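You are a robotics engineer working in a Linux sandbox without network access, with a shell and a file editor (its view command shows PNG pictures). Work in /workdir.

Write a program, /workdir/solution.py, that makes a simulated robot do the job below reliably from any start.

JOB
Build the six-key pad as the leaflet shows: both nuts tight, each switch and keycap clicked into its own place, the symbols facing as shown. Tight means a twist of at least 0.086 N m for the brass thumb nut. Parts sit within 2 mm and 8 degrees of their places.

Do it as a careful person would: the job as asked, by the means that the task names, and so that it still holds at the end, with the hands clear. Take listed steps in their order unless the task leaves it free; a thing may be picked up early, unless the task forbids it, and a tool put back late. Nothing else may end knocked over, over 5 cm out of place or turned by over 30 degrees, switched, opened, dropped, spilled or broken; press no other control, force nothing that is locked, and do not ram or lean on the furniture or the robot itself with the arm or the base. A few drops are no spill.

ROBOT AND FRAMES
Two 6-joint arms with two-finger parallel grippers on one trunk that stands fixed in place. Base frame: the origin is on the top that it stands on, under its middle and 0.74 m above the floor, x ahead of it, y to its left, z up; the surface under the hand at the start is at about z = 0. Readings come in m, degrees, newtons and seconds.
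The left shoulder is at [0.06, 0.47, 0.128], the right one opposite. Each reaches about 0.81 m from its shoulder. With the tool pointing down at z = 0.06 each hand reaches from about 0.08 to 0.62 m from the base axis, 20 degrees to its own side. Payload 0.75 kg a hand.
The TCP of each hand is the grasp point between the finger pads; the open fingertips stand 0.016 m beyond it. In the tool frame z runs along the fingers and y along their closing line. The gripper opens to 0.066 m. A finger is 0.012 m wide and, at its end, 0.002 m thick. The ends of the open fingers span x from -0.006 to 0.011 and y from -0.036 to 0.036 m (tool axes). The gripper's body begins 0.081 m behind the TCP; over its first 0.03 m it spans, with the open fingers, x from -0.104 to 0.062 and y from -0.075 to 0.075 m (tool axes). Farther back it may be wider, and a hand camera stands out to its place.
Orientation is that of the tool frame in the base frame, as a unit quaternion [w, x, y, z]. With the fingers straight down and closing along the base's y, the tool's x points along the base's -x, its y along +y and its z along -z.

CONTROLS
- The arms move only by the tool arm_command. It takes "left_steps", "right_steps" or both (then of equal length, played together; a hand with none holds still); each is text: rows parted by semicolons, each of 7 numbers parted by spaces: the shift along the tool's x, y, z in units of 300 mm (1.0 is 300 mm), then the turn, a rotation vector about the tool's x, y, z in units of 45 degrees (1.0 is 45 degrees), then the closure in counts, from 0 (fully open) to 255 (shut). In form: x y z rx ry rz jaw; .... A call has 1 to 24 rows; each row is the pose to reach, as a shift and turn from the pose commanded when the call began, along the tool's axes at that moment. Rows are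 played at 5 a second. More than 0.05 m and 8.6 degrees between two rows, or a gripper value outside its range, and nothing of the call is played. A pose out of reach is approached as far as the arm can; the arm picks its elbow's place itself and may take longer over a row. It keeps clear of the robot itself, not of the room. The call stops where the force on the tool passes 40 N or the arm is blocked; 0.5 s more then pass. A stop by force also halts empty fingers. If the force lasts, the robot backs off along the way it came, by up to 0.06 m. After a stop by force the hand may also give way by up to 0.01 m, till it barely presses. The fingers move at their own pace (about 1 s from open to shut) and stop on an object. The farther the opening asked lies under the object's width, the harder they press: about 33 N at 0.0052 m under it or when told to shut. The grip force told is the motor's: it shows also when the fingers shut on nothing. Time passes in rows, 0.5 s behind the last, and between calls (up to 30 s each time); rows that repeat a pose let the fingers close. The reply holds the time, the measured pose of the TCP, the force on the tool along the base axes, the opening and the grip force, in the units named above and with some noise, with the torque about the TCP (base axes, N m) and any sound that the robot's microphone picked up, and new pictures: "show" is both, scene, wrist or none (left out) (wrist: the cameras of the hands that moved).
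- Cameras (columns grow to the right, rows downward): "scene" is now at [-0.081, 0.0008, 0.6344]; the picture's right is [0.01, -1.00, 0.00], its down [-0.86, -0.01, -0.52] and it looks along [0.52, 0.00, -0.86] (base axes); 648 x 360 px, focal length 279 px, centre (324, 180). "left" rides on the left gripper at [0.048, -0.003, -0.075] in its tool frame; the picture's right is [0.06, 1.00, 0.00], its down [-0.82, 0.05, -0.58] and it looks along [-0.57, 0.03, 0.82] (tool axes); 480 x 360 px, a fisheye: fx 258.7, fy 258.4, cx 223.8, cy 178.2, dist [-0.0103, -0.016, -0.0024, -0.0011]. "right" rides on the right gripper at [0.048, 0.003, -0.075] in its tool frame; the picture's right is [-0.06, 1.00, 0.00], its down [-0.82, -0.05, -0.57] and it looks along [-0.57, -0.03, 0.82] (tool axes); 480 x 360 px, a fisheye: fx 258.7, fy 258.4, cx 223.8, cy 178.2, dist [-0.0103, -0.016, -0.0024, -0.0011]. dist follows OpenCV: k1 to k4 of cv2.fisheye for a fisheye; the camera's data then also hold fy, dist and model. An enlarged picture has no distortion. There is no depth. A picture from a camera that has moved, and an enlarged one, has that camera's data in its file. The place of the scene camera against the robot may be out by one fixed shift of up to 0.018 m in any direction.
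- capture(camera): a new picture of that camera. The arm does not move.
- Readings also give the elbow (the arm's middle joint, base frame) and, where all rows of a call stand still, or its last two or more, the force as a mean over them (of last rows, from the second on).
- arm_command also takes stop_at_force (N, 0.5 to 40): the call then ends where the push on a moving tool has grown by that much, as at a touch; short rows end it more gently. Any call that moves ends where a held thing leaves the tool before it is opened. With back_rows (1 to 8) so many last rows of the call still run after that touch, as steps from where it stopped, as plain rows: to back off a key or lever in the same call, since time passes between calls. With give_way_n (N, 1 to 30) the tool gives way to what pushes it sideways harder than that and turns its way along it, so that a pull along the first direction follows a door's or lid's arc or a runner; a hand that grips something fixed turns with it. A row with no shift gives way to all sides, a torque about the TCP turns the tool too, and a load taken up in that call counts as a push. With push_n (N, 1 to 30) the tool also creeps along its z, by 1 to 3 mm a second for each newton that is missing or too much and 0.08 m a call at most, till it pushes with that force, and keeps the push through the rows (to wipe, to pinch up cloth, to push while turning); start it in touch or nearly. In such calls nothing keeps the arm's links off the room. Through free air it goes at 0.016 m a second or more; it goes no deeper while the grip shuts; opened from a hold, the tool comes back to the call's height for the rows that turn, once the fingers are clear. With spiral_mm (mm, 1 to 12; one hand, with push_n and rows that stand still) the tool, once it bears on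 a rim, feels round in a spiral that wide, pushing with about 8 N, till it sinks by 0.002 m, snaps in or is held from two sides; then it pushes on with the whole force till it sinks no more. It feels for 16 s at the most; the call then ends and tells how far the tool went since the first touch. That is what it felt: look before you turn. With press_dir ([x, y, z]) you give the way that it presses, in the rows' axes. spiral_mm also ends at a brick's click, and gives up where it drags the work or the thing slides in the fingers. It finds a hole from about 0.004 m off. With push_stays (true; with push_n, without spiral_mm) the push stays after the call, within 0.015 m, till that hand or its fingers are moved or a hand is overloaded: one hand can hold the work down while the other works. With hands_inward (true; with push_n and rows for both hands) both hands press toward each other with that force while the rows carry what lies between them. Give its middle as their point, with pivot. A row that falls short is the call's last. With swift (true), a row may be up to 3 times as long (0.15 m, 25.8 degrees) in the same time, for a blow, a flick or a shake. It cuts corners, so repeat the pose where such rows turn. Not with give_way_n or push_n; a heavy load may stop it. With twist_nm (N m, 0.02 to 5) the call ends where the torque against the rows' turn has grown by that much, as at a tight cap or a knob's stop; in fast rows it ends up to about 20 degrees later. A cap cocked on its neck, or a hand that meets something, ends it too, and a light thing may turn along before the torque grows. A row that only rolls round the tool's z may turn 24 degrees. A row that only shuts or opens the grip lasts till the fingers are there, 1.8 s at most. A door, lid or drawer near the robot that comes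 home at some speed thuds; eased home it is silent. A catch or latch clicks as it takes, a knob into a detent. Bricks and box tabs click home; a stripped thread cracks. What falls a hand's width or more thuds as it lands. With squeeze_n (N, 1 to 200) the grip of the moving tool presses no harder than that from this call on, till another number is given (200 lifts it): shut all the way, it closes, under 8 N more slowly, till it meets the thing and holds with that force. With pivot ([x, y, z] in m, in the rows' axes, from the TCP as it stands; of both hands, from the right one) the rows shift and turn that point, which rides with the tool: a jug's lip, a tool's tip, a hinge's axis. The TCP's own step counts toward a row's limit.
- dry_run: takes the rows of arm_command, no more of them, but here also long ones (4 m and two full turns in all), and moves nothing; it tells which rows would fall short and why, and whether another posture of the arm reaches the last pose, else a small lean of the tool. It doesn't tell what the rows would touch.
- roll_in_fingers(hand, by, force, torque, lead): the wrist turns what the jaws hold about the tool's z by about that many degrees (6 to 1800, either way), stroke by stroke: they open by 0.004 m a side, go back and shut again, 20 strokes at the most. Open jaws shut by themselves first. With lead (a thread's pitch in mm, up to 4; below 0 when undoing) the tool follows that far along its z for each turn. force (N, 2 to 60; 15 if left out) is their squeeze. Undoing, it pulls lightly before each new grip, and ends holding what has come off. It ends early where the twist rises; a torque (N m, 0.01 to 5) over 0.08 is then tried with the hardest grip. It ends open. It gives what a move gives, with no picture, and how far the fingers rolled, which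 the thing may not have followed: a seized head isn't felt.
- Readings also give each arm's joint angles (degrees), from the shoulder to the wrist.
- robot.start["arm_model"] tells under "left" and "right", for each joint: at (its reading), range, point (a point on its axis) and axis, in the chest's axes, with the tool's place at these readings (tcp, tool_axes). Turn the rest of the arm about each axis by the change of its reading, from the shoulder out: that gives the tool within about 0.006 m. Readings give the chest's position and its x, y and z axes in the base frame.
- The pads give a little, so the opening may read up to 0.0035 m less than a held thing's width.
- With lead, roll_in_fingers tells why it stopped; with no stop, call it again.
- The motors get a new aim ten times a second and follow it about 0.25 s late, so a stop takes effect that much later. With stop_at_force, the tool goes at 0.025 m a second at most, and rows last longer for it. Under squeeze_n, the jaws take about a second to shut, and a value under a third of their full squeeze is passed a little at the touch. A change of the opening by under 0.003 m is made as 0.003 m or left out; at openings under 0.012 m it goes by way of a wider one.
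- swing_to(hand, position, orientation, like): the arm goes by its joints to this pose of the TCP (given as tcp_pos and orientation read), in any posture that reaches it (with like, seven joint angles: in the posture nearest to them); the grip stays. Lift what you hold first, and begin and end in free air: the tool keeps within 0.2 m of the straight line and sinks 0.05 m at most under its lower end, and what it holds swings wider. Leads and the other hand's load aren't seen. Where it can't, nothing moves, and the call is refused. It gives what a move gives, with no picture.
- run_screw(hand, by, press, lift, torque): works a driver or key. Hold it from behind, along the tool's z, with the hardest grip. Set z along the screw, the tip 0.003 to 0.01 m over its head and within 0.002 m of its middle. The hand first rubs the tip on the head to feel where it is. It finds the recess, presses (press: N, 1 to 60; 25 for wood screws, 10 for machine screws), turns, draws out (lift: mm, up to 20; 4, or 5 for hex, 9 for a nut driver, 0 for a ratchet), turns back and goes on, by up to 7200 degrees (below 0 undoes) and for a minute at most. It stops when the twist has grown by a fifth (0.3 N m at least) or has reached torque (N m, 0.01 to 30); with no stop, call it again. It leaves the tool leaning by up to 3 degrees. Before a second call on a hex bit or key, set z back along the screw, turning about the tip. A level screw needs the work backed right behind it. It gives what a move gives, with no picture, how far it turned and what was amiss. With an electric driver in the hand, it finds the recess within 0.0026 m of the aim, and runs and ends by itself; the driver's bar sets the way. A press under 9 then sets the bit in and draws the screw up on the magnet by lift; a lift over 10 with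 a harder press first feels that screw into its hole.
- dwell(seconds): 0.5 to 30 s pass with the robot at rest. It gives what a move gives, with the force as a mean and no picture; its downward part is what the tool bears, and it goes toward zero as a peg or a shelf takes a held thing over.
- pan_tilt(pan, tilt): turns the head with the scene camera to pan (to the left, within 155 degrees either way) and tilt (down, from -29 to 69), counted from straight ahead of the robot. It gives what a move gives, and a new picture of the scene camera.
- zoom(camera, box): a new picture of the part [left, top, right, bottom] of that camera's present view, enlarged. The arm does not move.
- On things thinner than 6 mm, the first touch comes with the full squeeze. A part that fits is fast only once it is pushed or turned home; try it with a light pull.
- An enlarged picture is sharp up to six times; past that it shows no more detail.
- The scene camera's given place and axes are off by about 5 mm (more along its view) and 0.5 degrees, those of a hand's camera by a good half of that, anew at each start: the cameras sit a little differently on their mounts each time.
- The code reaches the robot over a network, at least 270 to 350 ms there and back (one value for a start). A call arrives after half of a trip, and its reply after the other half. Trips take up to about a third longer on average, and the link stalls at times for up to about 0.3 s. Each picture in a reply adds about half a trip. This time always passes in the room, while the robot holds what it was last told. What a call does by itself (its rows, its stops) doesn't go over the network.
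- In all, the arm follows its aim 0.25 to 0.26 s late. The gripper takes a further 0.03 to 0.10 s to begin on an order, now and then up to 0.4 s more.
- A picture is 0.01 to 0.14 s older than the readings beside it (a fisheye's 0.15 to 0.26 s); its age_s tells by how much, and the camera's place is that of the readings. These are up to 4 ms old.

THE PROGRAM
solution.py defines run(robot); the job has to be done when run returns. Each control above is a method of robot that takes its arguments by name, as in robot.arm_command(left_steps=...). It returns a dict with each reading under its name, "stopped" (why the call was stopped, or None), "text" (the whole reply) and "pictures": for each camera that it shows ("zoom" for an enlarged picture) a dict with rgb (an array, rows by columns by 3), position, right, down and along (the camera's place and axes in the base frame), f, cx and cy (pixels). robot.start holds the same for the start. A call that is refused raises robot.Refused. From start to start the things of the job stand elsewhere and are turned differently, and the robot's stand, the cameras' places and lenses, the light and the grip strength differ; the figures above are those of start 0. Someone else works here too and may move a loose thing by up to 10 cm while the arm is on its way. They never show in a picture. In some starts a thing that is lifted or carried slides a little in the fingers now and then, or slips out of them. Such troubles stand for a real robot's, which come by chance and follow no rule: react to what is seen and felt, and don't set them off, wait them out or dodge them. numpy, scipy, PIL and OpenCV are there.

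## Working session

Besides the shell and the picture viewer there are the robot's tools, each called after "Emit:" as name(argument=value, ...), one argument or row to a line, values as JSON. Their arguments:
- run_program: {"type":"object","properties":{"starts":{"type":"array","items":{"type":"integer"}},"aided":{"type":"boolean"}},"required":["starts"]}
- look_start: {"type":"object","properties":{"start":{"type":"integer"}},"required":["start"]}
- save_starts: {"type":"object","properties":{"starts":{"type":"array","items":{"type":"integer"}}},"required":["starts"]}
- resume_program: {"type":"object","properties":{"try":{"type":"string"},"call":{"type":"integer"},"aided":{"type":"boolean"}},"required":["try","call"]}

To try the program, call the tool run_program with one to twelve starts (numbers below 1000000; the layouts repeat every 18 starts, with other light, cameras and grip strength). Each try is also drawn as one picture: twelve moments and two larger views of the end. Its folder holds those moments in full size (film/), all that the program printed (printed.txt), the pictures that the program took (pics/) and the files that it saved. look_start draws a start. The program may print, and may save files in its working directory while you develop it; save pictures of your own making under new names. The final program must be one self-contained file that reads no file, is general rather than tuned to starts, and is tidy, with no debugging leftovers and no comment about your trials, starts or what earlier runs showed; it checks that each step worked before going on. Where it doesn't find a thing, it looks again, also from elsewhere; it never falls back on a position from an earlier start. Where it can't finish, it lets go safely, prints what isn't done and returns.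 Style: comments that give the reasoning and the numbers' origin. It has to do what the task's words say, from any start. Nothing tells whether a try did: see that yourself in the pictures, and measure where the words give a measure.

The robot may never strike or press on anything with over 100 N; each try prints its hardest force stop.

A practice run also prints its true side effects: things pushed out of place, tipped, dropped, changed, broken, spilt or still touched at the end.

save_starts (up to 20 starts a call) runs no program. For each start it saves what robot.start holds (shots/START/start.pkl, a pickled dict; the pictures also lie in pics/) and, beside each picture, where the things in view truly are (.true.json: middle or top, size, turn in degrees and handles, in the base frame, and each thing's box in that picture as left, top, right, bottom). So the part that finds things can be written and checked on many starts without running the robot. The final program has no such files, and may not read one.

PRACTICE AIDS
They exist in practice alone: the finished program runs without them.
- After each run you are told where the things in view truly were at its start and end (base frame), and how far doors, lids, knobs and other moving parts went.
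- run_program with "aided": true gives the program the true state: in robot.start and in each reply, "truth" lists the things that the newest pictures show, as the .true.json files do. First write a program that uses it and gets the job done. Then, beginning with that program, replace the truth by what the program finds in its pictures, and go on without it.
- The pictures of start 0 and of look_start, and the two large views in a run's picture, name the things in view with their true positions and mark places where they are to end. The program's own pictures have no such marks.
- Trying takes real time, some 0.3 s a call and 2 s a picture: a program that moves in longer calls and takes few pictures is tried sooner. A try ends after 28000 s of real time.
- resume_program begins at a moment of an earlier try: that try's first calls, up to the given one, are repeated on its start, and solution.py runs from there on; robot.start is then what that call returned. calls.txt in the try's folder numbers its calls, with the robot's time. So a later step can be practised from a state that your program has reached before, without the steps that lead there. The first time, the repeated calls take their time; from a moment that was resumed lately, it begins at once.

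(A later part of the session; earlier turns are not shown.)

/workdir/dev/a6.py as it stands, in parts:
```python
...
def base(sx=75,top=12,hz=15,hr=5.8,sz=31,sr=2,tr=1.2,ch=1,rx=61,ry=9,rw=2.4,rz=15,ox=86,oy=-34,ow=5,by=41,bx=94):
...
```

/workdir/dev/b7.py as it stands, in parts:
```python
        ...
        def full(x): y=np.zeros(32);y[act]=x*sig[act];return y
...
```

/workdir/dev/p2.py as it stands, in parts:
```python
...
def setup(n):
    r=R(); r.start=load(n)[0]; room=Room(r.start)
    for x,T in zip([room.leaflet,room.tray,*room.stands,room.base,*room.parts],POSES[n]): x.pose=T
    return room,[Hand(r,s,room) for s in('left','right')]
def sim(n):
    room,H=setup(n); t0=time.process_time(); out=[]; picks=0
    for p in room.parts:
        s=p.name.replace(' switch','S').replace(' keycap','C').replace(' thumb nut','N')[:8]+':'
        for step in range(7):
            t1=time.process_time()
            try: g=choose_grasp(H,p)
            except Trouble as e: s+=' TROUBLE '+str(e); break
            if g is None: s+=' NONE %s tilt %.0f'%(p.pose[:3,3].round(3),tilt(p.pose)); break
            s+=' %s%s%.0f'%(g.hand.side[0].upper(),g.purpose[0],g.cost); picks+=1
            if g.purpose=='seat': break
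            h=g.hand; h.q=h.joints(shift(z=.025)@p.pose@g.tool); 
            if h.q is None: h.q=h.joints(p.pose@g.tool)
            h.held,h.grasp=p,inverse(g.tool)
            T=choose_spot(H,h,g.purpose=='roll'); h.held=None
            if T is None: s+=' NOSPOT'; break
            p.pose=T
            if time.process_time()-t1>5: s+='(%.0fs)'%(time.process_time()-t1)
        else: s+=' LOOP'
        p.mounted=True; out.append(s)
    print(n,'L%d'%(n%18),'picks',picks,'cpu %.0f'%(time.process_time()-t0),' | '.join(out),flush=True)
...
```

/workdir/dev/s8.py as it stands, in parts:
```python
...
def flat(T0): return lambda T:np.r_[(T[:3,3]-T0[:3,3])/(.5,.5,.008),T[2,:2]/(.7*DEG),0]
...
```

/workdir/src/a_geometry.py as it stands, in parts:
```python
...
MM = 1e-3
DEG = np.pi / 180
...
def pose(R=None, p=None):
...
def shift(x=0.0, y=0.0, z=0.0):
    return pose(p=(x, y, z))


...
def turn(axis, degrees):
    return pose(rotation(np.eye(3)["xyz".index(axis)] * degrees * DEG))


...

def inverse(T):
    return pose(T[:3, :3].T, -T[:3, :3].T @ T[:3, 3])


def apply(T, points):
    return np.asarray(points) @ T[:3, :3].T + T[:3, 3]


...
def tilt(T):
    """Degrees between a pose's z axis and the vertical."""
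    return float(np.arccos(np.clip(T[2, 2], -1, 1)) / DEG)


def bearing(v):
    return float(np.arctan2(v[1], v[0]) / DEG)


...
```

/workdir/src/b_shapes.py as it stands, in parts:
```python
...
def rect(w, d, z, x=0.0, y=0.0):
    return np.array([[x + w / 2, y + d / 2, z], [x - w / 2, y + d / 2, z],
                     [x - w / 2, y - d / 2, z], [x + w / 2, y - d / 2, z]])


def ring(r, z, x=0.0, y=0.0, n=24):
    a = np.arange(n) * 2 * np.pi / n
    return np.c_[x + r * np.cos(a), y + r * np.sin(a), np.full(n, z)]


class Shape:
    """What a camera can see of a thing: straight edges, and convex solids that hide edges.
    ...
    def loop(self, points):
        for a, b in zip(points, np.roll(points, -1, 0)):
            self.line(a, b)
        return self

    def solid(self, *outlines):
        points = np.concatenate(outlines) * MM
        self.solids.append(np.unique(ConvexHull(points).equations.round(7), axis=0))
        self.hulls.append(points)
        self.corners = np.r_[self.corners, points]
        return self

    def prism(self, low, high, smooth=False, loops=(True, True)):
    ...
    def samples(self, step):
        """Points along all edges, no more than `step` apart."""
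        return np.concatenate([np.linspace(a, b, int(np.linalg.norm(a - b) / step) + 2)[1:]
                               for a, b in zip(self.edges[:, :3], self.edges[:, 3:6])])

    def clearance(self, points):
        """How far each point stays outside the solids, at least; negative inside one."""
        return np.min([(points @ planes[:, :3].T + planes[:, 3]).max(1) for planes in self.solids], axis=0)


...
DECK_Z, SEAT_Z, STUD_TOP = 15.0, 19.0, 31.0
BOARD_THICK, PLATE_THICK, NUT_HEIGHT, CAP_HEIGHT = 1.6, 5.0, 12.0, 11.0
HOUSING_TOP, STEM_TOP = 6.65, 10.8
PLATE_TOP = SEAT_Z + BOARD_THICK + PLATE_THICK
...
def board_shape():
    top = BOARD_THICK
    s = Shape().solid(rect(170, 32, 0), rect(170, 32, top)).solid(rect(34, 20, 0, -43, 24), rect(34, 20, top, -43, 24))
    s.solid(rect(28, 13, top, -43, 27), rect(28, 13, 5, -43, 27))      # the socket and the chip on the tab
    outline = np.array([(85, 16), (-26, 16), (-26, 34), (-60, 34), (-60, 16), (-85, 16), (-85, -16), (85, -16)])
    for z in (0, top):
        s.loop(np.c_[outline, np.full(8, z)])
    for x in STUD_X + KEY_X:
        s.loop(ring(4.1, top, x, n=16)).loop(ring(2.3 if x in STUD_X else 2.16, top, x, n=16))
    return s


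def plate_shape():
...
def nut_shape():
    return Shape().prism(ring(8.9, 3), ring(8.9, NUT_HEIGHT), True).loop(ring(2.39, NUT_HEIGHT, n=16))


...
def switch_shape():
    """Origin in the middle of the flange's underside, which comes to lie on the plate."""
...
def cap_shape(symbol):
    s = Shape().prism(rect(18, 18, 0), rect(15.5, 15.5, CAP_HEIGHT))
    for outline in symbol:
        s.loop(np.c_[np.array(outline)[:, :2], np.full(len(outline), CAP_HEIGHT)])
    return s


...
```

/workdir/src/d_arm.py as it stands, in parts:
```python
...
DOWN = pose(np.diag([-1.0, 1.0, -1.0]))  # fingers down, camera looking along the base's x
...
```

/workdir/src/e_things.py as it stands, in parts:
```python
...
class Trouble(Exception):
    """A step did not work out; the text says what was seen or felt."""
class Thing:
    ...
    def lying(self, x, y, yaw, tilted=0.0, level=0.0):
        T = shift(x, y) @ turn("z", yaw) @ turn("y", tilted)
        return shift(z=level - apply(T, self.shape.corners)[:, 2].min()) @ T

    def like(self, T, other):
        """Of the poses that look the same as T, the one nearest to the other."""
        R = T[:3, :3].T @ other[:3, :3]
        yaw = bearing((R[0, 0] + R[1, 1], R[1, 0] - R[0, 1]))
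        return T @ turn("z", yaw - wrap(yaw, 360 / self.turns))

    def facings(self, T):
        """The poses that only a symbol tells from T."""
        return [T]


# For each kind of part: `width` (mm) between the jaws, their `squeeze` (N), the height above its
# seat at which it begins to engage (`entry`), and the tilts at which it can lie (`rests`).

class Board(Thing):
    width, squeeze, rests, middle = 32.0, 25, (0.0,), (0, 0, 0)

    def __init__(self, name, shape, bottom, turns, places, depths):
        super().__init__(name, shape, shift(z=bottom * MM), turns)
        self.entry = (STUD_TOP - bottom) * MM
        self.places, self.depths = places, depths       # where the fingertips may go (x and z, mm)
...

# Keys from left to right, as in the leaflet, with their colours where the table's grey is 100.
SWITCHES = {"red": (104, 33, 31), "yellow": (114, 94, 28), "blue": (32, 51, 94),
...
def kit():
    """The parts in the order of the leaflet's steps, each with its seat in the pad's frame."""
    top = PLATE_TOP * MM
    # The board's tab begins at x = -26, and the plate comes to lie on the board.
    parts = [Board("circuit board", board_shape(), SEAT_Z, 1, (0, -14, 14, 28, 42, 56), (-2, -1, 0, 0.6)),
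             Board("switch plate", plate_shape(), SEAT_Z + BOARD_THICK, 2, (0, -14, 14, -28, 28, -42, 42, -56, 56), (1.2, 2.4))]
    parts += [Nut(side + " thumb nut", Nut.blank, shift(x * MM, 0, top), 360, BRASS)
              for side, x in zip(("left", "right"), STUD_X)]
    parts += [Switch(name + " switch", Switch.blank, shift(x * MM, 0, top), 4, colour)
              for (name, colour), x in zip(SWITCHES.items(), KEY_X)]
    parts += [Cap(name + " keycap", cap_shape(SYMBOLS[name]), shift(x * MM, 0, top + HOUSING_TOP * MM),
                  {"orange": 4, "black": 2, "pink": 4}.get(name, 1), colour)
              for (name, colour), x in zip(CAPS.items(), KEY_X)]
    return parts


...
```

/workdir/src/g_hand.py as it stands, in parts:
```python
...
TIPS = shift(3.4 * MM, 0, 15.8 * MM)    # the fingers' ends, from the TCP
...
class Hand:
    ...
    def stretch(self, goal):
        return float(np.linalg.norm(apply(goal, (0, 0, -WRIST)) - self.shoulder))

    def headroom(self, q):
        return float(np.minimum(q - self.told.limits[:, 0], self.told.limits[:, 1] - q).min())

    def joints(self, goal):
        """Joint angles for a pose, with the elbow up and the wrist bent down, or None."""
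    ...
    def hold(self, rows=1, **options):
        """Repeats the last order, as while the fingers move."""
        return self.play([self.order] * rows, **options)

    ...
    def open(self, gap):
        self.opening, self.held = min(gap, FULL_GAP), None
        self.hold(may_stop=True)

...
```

```bash
cd /workdir/src && python - <<'EOF'
import re
def sub(f,a,b):
    s=open(f).read(); assert s.count(a)==1,(f,a,s.count(a)); open(f,'w').write(s.replace(a,b))
sub('a_geometry.py','''def inverse(T):''','''def flat(T):
    """A pose laid level on the table."""
    return shift(*T[:2, 3]) @ turn("z", bearing(T[:3, 0]))


def inverse(T):''')
sub('b_shapes.py','''    outline = np.array([(85, 16)''','''    s.solid(rect(110, 8, -1.8), rect(110, 8, 0))                       # the switches' sockets underneath
    outline = np.array([(85, 16)''')
sub('b_shapes.py','''    return Shape().prism(ring(8.9, 3), ring(8.9, NUT_HEIGHT), True).loop(ring(2.39, NUT_HEIGHT, n=16))''',
'''    s = Shape().prism(ring(8.9, 3), ring(8.9, NUT_HEIGHT), True).loop(ring(2.39, NUT_HEIGHT, n=16))
    return s.solid(ring(4, 0, n=8), ring(4, 3, n=8))''')
s=open('e_things.py').read()
i=s.index('# For each kind of part'); j=s.index('# Keys from left to right')
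s=s[:i]+'''# For each kind of part: its `width` (mm) between the jaws, their `squeeze` (N), and the tilts at
# which it can lie (`rests`). Heights count from its seat: it touches its stud, hole or stem at
# `entry`, is `caught` by it lower down, and is `home` under that.

class Board(Thing):
    """The fingertips may pinch it at `places` (x, y, the jaws' turn, width) and at `depths` (mm)."""

    width, squeeze, rests, home = 32.0, 25, (0.0,), 1.3 * MM
    marks = rect(150, 16, 0) * MM

    def __init__(self, name, shape, bottom, turns, places, depths):
        super().__init__(name, shape, shift(z=bottom * MM), turns)
        self.entry = (STUD_TOP - bottom) * MM
        self.caught = self.entry - 2.5 * MM
        self.blank, self.places, self.depths = shape, places, depths


class Piece(Thing):
    """A nut, switch or keycap. `paint` holds points of its faces that bear its colour.

    To seat it, the fingertips reach down to its height `tips`; else they pinch it at its `middle`.
    """

    marks = rect(10, 10, 0) * MM

    def __init__(self, name, shape, seat, turns, colour):
        super().__init__(name, shape, seat, turns)
        self.colour = np.array(colour, float)

    def guesses(self, point, level, tumbled, step):
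        """Poses with the middle over a point, every `step` degrees."""
        poses = []
        for tilted in self.rests if tumbled else self.rests[:1]:
            for yaw in np.arange(0, 360 if tilted % 180 else self.repeat, step):
                T = self.lying(0, 0, yaw, tilted, level)
                poses.append(shift(*(point - apply(T, self.middle))[:2]) @ T)
        return poses


class Nut(Piece):
    width, squeeze, rests, repeat = 18.0, 30, (0.0, 90.0, 180.0), 1
    entry, caught, home = (STUD_TOP - PLATE_TOP) * MM, 5.0 * MM, 1.5 * MM
    middle, tips, blank = (0, 0, 7.5 * MM), 4 * MM, nut_shape()
    paint = np.r_[ring(6, NUT_HEIGHT, n=12), ring(8.9, 8, n=12)] * MM


class Switch(Piece):
    width, squeeze, rests, repeat = 15.0, 25, (101.0, 32.0, 138.0), 90
    entry, caught, home = 4.9 * MM, 2.3 * MM, 1.1 * MM
    middle, tips, blank = (0, 0, 0.6 * MM), 2.5 * MM, switch_shape()
    paint = np.array([apply(turn("z", a), (7.02, y, 3.9)) for a in range(0, 360, 90) for y in range(-4, 5, 2)]) * MM


class Cap(Piece):
    width, squeeze, rests, repeat = 17.5, 25, (0.0, 96.5, 180.0), 90
    entry, caught, home = (STEM_TOP - HOUSING_TOP) * MM, 2.5 * MM, 1.5 * MM
    middle, tips, blank = (0, 0, 5.5 * MM), 3 * MM, cap_shape([])
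    paint = np.r_[rect(12, 12, CAP_HEIGHT), ring(6.5, CAP_HEIGHT, n=4), ring(8.38, 5.5, n=4)] * MM

    def facings(self, T):
        return [T @ turn("z", yaw) for yaw in range(0, 360 // self.turns, 90)]


'''+s[j:]
open('e_things.py','w').write(s)
sub('e_things.py','''    # The board's tab begins at x = -26, and the plate comes to lie on the board.
    parts = [Board("circuit board", board_shape(), SEAT_Z, 1, (0, -14, 14, 28, 42, 56), (-2, -1, 0, 0.6)),
             Board("switch plate", plate_shape(), SEAT_Z + BOARD_THICK, 2, (0, -14, 14, -28, 28, -42, 42, -56, 56), (1.2, 2.4))]''',
'''    # The board's tab, from x = -60 to -26, is in the jaws' way but can be pinched itself.
    across, tab = [(x, 0, 0, 32) for x in range(-56, 57, 14)], (-43, 27, 90, 34)
    parts = [Board("circuit board", board_shape(), SEAT_Z, 1, across[3:] + [tab], (-2, -1, 0)),
             Board("switch plate", plate_shape(), SEAT_Z + BOARD_THICK, 2, across, (1.2, 2.4))]''')
sub('e_things.py','''    def facings(self, T):
        """The poses that only a symbol tells from T."""
        return [T]
''','''    def facings(self, T):
        """The poses that only a symbol tells from T."""
        return [T]

    def standing(self, T, pad):
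        """How far a part at pose T is beside its seat and above it, where that is worst."""
        seat = pad @ self.seat
        moved = apply(inverse(seat) @ self.like(T, seat), self.marks) - self.marks
        return np.linalg.norm(moved[:, :2], axis=1).max(), moved[:, 2].max()

    def sits(self, T, pad, under):
        aside, height = self.standing(T, pad)
        return aside < 1.8 * MM and height < under
''')
EOF
cat > h_plan.py <<'EOF'
from g_hand import *


# ---------------------------------------------------------------- choosing grasps and places

BACK = 0.03             # the hand comes in along its fingers from this far
UPRIGHT = 45            # a part that tilts less than this can be taken as it is to be seated


class Grasp:
    """A way for a hand to hold a part: the tool's pose in the part's frame, and widths in mm."""

    def __init__(self, hand, purpose, tool, width, opening, cost):
        self.hand, self.purpose, self.tool = hand, purpose, tool
        self.width, self.opening, self.cost = width, opening, cost


def next_rest(part, tilted):
    """The pose, one step nearer to upright, to lay a piece down in."""
    return max((rest for rest in part.rests if rest < tilted - 20), default=0.0)


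def board_holds(board, T):
    for (x, y, yaw, width), (i, z), lean in product(board.places, enumerate(board.depths), (0, 12, -12, 24, -24)):
        place = shift(x * MM, y * MM) @ turn("z", yaw)
        # Where a board leans across the jaws, the hand goes along with only two thirds of that.
        slope = np.arcsin((T @ place)[2, 1]) / DEG
        for roll, flip in product((0,) if abs(slope) < 10 else (0, -slope / 3), (0, 180)):
            depth = z + 2 * abs(np.sin(lean * DEG)) - width / 2 * abs(np.tan(roll * DEG))
            yield ((x / 35) ** 2 + (y / 20) ** 2 + (lean / 12) ** 2 + i * 0.7 + abs(roll) / 4, width,
                   place @ shift(z=depth * MM) @ turn("x", roll) @ turn("y", lean) @ turn("z", flip) @ DOWN)


def piece_holds(piece, T, purpose):
    """To "seat" a piece, the fingers lie along its axis. To "move" it, they come from above.

    To "roll" it over, they lean toward its top, so that leaning the other way stands it up.
    """
    round_ = isinstance(piece, Nut)
    first = bearing(T[2, :2]) if round_ and tilt(T) > UPRIGHT else 0
    for yaw in first + np.arange(0, 360, 30 if round_ and abs(T[2, 2]) > 0.7 else 90):
        facing = turn("z", yaw)
        up = (T @ facing)[2, :3]
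        if abs(up[1]) > 0.35:
            continue
        tilted = np.arctan2(-up[0], up[2]) / DEG
        level = facing @ shift(*piece.middle) @ turn("y", -tilted)
        if purpose == "seat":
            # A nut sits on the axis of the wrist's roll, and the others in the middle of the pads.
            aside, leans = (-TIPS[0, 3], (0,)) if round_ else (0, (0, 10, -10, 20, -20))
            for lean in leans:
                tips = shift(aside, 0, piece.tips + 5 * MM * abs(np.sin(lean * DEG)))
                yield (lean / 8) ** 2, piece.width, facing @ tips @ turn("y", lean) @ DOWN
        elif purpose == "roll":
            for lean in np.copysign((42, 37, 32), tilted):
                # The camera's side of the gripper can go lower than the bracket's.
                after = lean - tilted + np.copysign(next_rest(piece, abs(tilted)), tilted)
                yield ((lean + after + 12) / 12) ** 2, piece.width, level @ turn("y", lean) @ DOWN @ shift(z=2 * MM)
        else:
            for lean in (0, 12, -12, 24, -24, 36, -36):
                yield (lean / 20) ** 2, piece.width, level @ turn("y", lean) @ DOWN @ shift(z=2 * MM)
                if isinstance(piece, Switch) and 80 < abs(tilted) < 120:
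                    # Close by a wall, it can still be had between its stem and its pin, 18.7 mm apart.
                    yield 6 + (lean / 20) ** 2, 18.7, (shift(z=0.9 * MM) @ level @ turn("z", 90) @ turn("y", lean)
                                                       @ DOWN @ shift(z=4.5 * MM))


def holds(part, T, purpose):
    """Ways to hold a part at pose T, the simplest first: a cost, the width and the tool's pose in its frame."""
    found = board_holds(part, T) if isinstance(part, Board) else piece_holds(part, T, purpose)
    return sorted(found, key=lambda hold: hold[0])


def strain(hand, goal, gap, part, way=None):
    """How awkward a tool pose is: about 0 for an easy one, and infinite where it can't be had.

    The hand comes along its fingers, or straight down by `way` metres.
    """
    before = goal @ shift(z=-BACK) if way is None else shift(z=way) @ goal
    if max(hand.stretch(goal), hand.stretch(before)) > 0.602:
        return np.inf
    room, height = hand.clearance([goal, pose(goal[:3, :3], (goal[:3, 3] + before[:3, 3]) / 2), before], gap, part)
    if room < 0.4 * MM or height < -0.3 * MM:
        return np.inf
    q = hand.joints(goal)
    if q is None or hand.joints(before) is None:
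        return np.inf
    excess = np.array([(hand.stretch(goal) - 0.53) / 0.028, (40 - q[4]) / 10, abs(q[3]) / 70, abs(q[5]) / 250,
                       (10 - hand.headroom(q)) / 4, (4 * MM - room) / (1.8 * MM), (0.6 * MM - height) / MM])
    return float((excess.clip(0) ** 2).sum())


def choose_seat(hand, part, tool, width):
    """The least awkward of a part's like-looking seats (in the pad's frame), and its strain."""
    best, seat = (np.inf, None), part.seat
    if isinstance(part, Board):
        # Fingertips that reach far under a board let it go higher up on the studs.
        under = part.depths[0] * MM - MM - apply(tool, rect(11, width, 0) * MM)[:, 2].min()
        if under > part.caught - 2 * MM:
            return best
        seat = shift(z=max(under, 0)) @ seat
    for yaw in np.linspace(0, 360, min(part.turns, 12), endpoint=False):
        turned = seat @ turn("z", yaw)
        # On switches and caps the jaws close across the row, where there is room.
        if isinstance(part, (Board, Nut)) or abs((turned @ tool)[1, 1]) > 0.7:
            cost = strain(hand, hand.room.base.pose @ turned @ tool, width + 8, part, part.entry + 0.012)
            best = min(best, (cost, turned), key=lambda found: found[0])
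    return best


def best_grasp(hands, part, T, purpose, limit=np.inf):
    """The least costly grasp of a part at pose T, or None."""
    low = apply(T, part.shape.corners)[:, 2].min()
    if low < 1.5 * MM:      # it lies on the table, whatever the cameras make of its height
        T = shift(z=-low) @ T
    best = None
    for cost, width, tool in holds(part, T, purpose):
        for hand in hands:
            for spare in (12, 8, 5):        # mm by which the jaws open wider than the part
                total = cost + (12 - spare) / 5
                if total >= limit:
                    break
                total += strain(hand, T @ tool, width + spare, part)
                if total < limit and purpose == "seat":
                    total += choose_seat(hand, part, tool, width)[0]
                if total < limit:
                    best, limit = Grasp(hand, purpose, tool, width, width + spare, total), total
    return best


def seating_costs(hands, part):
    """For each hand, the least that seating a part costs it, however well the part lies."""
    return {hand: min(cost + choose_seat(hand, part, tool, width)[0]
                      for cost, width, tool in holds(part, np.eye(4), "seat")[:24]) for hand in hands}


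def next_grasp(hands, part, T, limit=np.inf):
    """The grasp that takes a part at pose T a step on toward its seat, or None."""
    return best_grasp(hands, part, T, "seat" if tilt(T) < UPRIGHT else "roll", limit)


def choose_grasp(hands, part):
    """Takes a part a step on if that is easy enough, and else moves it to a better place first."""
    least = min(seating_costs(hands, part).values())
    if least == np.inf:
        raise Trouble("neither hand can reach its seat")
    onward = next_grasp(hands, part, part.pose)
    # What it is worth to save a move, in units of strain; a thin board is hard to get up again.
    worth = (10 if isinstance(part, Board) else 4) + least * (tilt(part.pose) < UPRIGHT)
    limit = np.inf if onward is None else onward.cost - worth
    return best_grasp(hands, part, part.pose, "move", limit) or onward


def free_spots(hand, taker, part):
    """Bare places on the table that both hands reach, the best first."""
    xs, ys = np.meshgrid(np.arange(0.06, 0.47, 0.01), np.arange(-0.3, 0.301, 0.01))
    points = np.c_[xs.ravel(), ys.ravel(), np.full(xs.size, 2 * MM)]
    room = hand.room.clearance(points, part, limit=0.06)
    costs = ((0.06 - room) / 0.02) ** 2 + np.linalg.norm(points - hand.pose[:3, 3], axis=1) / 0.25
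    for arm in (hand, taker):
        reach = np.linalg.norm(points - arm.shoulder, axis=1)
        costs += ((reach - 0.53).clip(0) / 0.028) ** 2 + ((0.36 - reach).clip(0) / 0.05) ** 2
    costs[room < 0.02] = np.inf
    while costs.min() < 30:
        best = points[costs.argmin()]
        yield best
        costs[np.linalg.norm(points - best, axis=1) < 0.025] = np.inf


def choose_spot(hands, hand, rest):
    """A pose on the table, tilted by `rest`, for the part in the hand, from which the next step is easy."""
    part, tool = hand.held, inverse(hand.grasp)
    seating = seating_costs(hands, part)
    taker = min(hands, key=lambda other: seating[other] - (other is hand))
    # Of the sides that it can lie on, the one that leaves the hand most nearly upright.
    first = -bearing(tool[:2, 1]) if isinstance(part, Nut) else 0
    laid = min((part.lying(0, 0, 0, rest) @ turn("z", first + yaw) for yaw in range(0, 360, 90)),
               key=lambda T: (T @ tool)[2, 2])
    # Fingertips that reach under the part touch the table first.
    laid = shift(z=max(0, -apply(laid @ tool, rect(11, hand.gap + 14, 0) * MM)[:, 2].min())) @ laid
    best, limit, outline = None, np.inf, part.shape.samples(8 * MM)
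    for tried, spot in enumerate(islice(free_spots(hand, taker, part), 40)):
        for yaw in range(0, 360, 15 if isinstance(part, Board) else 30):
            T = shift(*spot[:2]) @ turn("z", yaw) @ laid
            room = hand.room.clearance(apply(T, outline), part).min()
            cost = tried * 0.2 + (max(0, 0.014 - room) / 0.005) ** 2 if room > 4 * MM else np.inf
            if cost < limit:
                cost += strain(hand, T @ tool, hand.gap + 10, part, 0.02)
            if cost < limit:
                onward = next_grasp([taker], part, T, min(limit - cost, 15 + seating[taker]))
                cost += 50 if onward is None else onward.cost
            if cost < limit:
                best, limit = T, cost
        if limit < tried * 0.5 + 1 + seating[taker] * (rest < UPRIGHT):
            break
    if best is None:
        raise Trouble("there is no place to put it down")
    return best
EOF
cd ../dev; python - <<'EOF'
s=open('p2.py').read()
s=s.replace("""            T=choose_spot(H,h,g.purpose=='roll'); h.held=None
            if T is None: s+=' NOSPOT'; break
""","""            h.gap=g.width; rest=next_rest(p,tilt(p.pose)) if g.purpose=='roll' else min(p.rests,key=lambda r:abs(r-tilt(p.pose)))
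            try: T=choose_spot(H,h,rest)
            except Trouble: s+=' NOSPOT'; break
            h.held=None
""").replace("""x.pose=T
""","""x.pose=T
    for p in room.parts[2:4]: p.pose=flat(p.pose)
    for p in room.parts[:2]:
        if p.pose[2,3]>.008 and tilt(p.pose)<3: p.pose[2,3]=.014
""").replace("s+=' %s%s%.0f'%(g.hand.side[0].upper(),g.purpose[0],g.cost)","s+=' %s%s%.0f'%(g.hand.side[0].upper(),g.purpose[0],g.cost)+(str(g.tool[:3,3].round(4)*1e3)+'%.0f/%.0f'%(180-tilt(g.tool),g.opening) if isinstance(p,Board) else '')")
open('p2.py','w').write(s)
EOF
export OMP_NUM_THREADS=1 OPENBLAS_NUM_THREADS=1; (timeout 560 python p2.py 100 104 117 > /tmp/a.txt 2>&1 &  timeout 560 python p2.py 111 113 114 > /tmp/b.txt 2>&1; wait); cat /tmp/a.txt /tmp/b.txt
```

```text
100 L10 picks 30 cpu 27 circuit : Ls1[ 0.  0. -1.]0/44 | switch p: Rs5[28.   0.   1.6]12/44 | leftN: Ls0 | rightN: Ls0 | redS: Lm0 Lr0 Ls1 | yellowS: Lm9 Lr1 Ls1 | blueS: Lr1 Ls1 | brownS: Lm0 Lr0 Ls1 | greenS: Lm0 Lr0 Ls1 | purpleS: Lm3 Lr1 Ls1 | whiteC: Ls3 | tealC: Rm0 Ls0 | greyC: Rm0 Ls0 | orangeC: Rm0 Ls0 | blackC: Rs4 | pinkC: Ls2
104 L14 picks 26 cpu 30 circuit : Ls5[-43.  27.  -1.]0/46 | switch p: Rs0[0.  0.  1.2]0/44 | leftN: Rs0 | rightN: Rs0 | redS: Lr0 Rs1 | yellowS: Lr3 Rs1 | blueS: Lm0 Rr1 Rs1 | brownS: Rm0 Rr1 Rs3 | greenS: Lm0 Rr1 Rs2 | purpleS: Lr0 Rs1 | whiteC: Rs0 | tealC: Rs0 | greyC: Lm0 Rs0 | orangeC: Rs0 | blackC: Rs0 | pinkC: Rs0
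117 L9 picks 25 cpu 24 circuit : Ls8[-43.   27.    0.4]12/46 | switch p: Rs1[-14.    0.    1.6]12/44 | leftN: Ls0 | rightN: Rs0 | redS: Lr1 Ls1 | yellowS: Lr1 Ls1 | blueS: Lr3 Ls2 | brownS: Lr1 Ls1 | greenS: Lr3 Ls1 | purpleS: Lm0 Lr0 Ls1 | whiteC: Rm0 Ls0 | tealC: Ls1 | greyC: Rm0 Ls0 | orangeC: Ls2 | blackC: Ls2 | pinkC: Rs1
111 L3 picks 23 cpu 26 circuit : Ls2[-14.   0.  -1.]0/44 | switch p: Rs0[0.  0.  1.2]0/44 | leftN: Ls0 | rightN: Rs0 | redS: Lr0 Ls1 | yellowS: Lr1 Ls1 | blueS: Rm0 Rr0 Rs1 | brownS: Lr0 Rs3 | greenS: Lr1 Rs4 | purpleS: Lr1 Rs3 | whiteC: Rs0 | tealC: Rs2 | greyC: Rs0 | orangeC: Rs0 | blackC: Rs0 | pinkC: Rs4
113 L5 picks 25 cpu 30 circuit : Rs2[28.  0. -1.]0/44 | switch p: Rs3[14.   0.   2.4]0/40 | leftN: Rs0 | rightN: Rs0 | redS: Rm4 Rr0 Rs1 | yellowS: Lr1 Rs1 | blueS: Lr1 Rs1 | brownS: Lm0 Lr1 Rs1 | greenS: Lr1 Rs1 | purpleS: Rr1 Rs1 | whiteC: Rs0 | tealC: Rm2 Rs1 | greyC: Rs0 | orangeC: Rs0 | blackC: Rs0 | pinkC: Rs0
114 L6 picks 28 cpu 24 circuit : Ls1[ 0.  0. -1.]0/44 | switch p: Rm2[-42.    0.    1.2]0/44 Ls0[0.  0.  1.2]0/44 | leftN: Ls0 | rightN: Ls0 | redS: Rr1 Ls1 | yellowS: Lr0 Ls1 | blueS: Lm0 Lr0 Ls1 | brownS: Rr1 Ls1 | greenS: Lm0 Lr1 Ls1 | purpleS: Lr0 Ls1 | whiteC: Ls0 | tealC: Rm0 Ls0 | greyC: Ls0 | orangeC: Rm0 Ls0 | blackC: Ls0 | pinkC: Rm0 Ls0
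```

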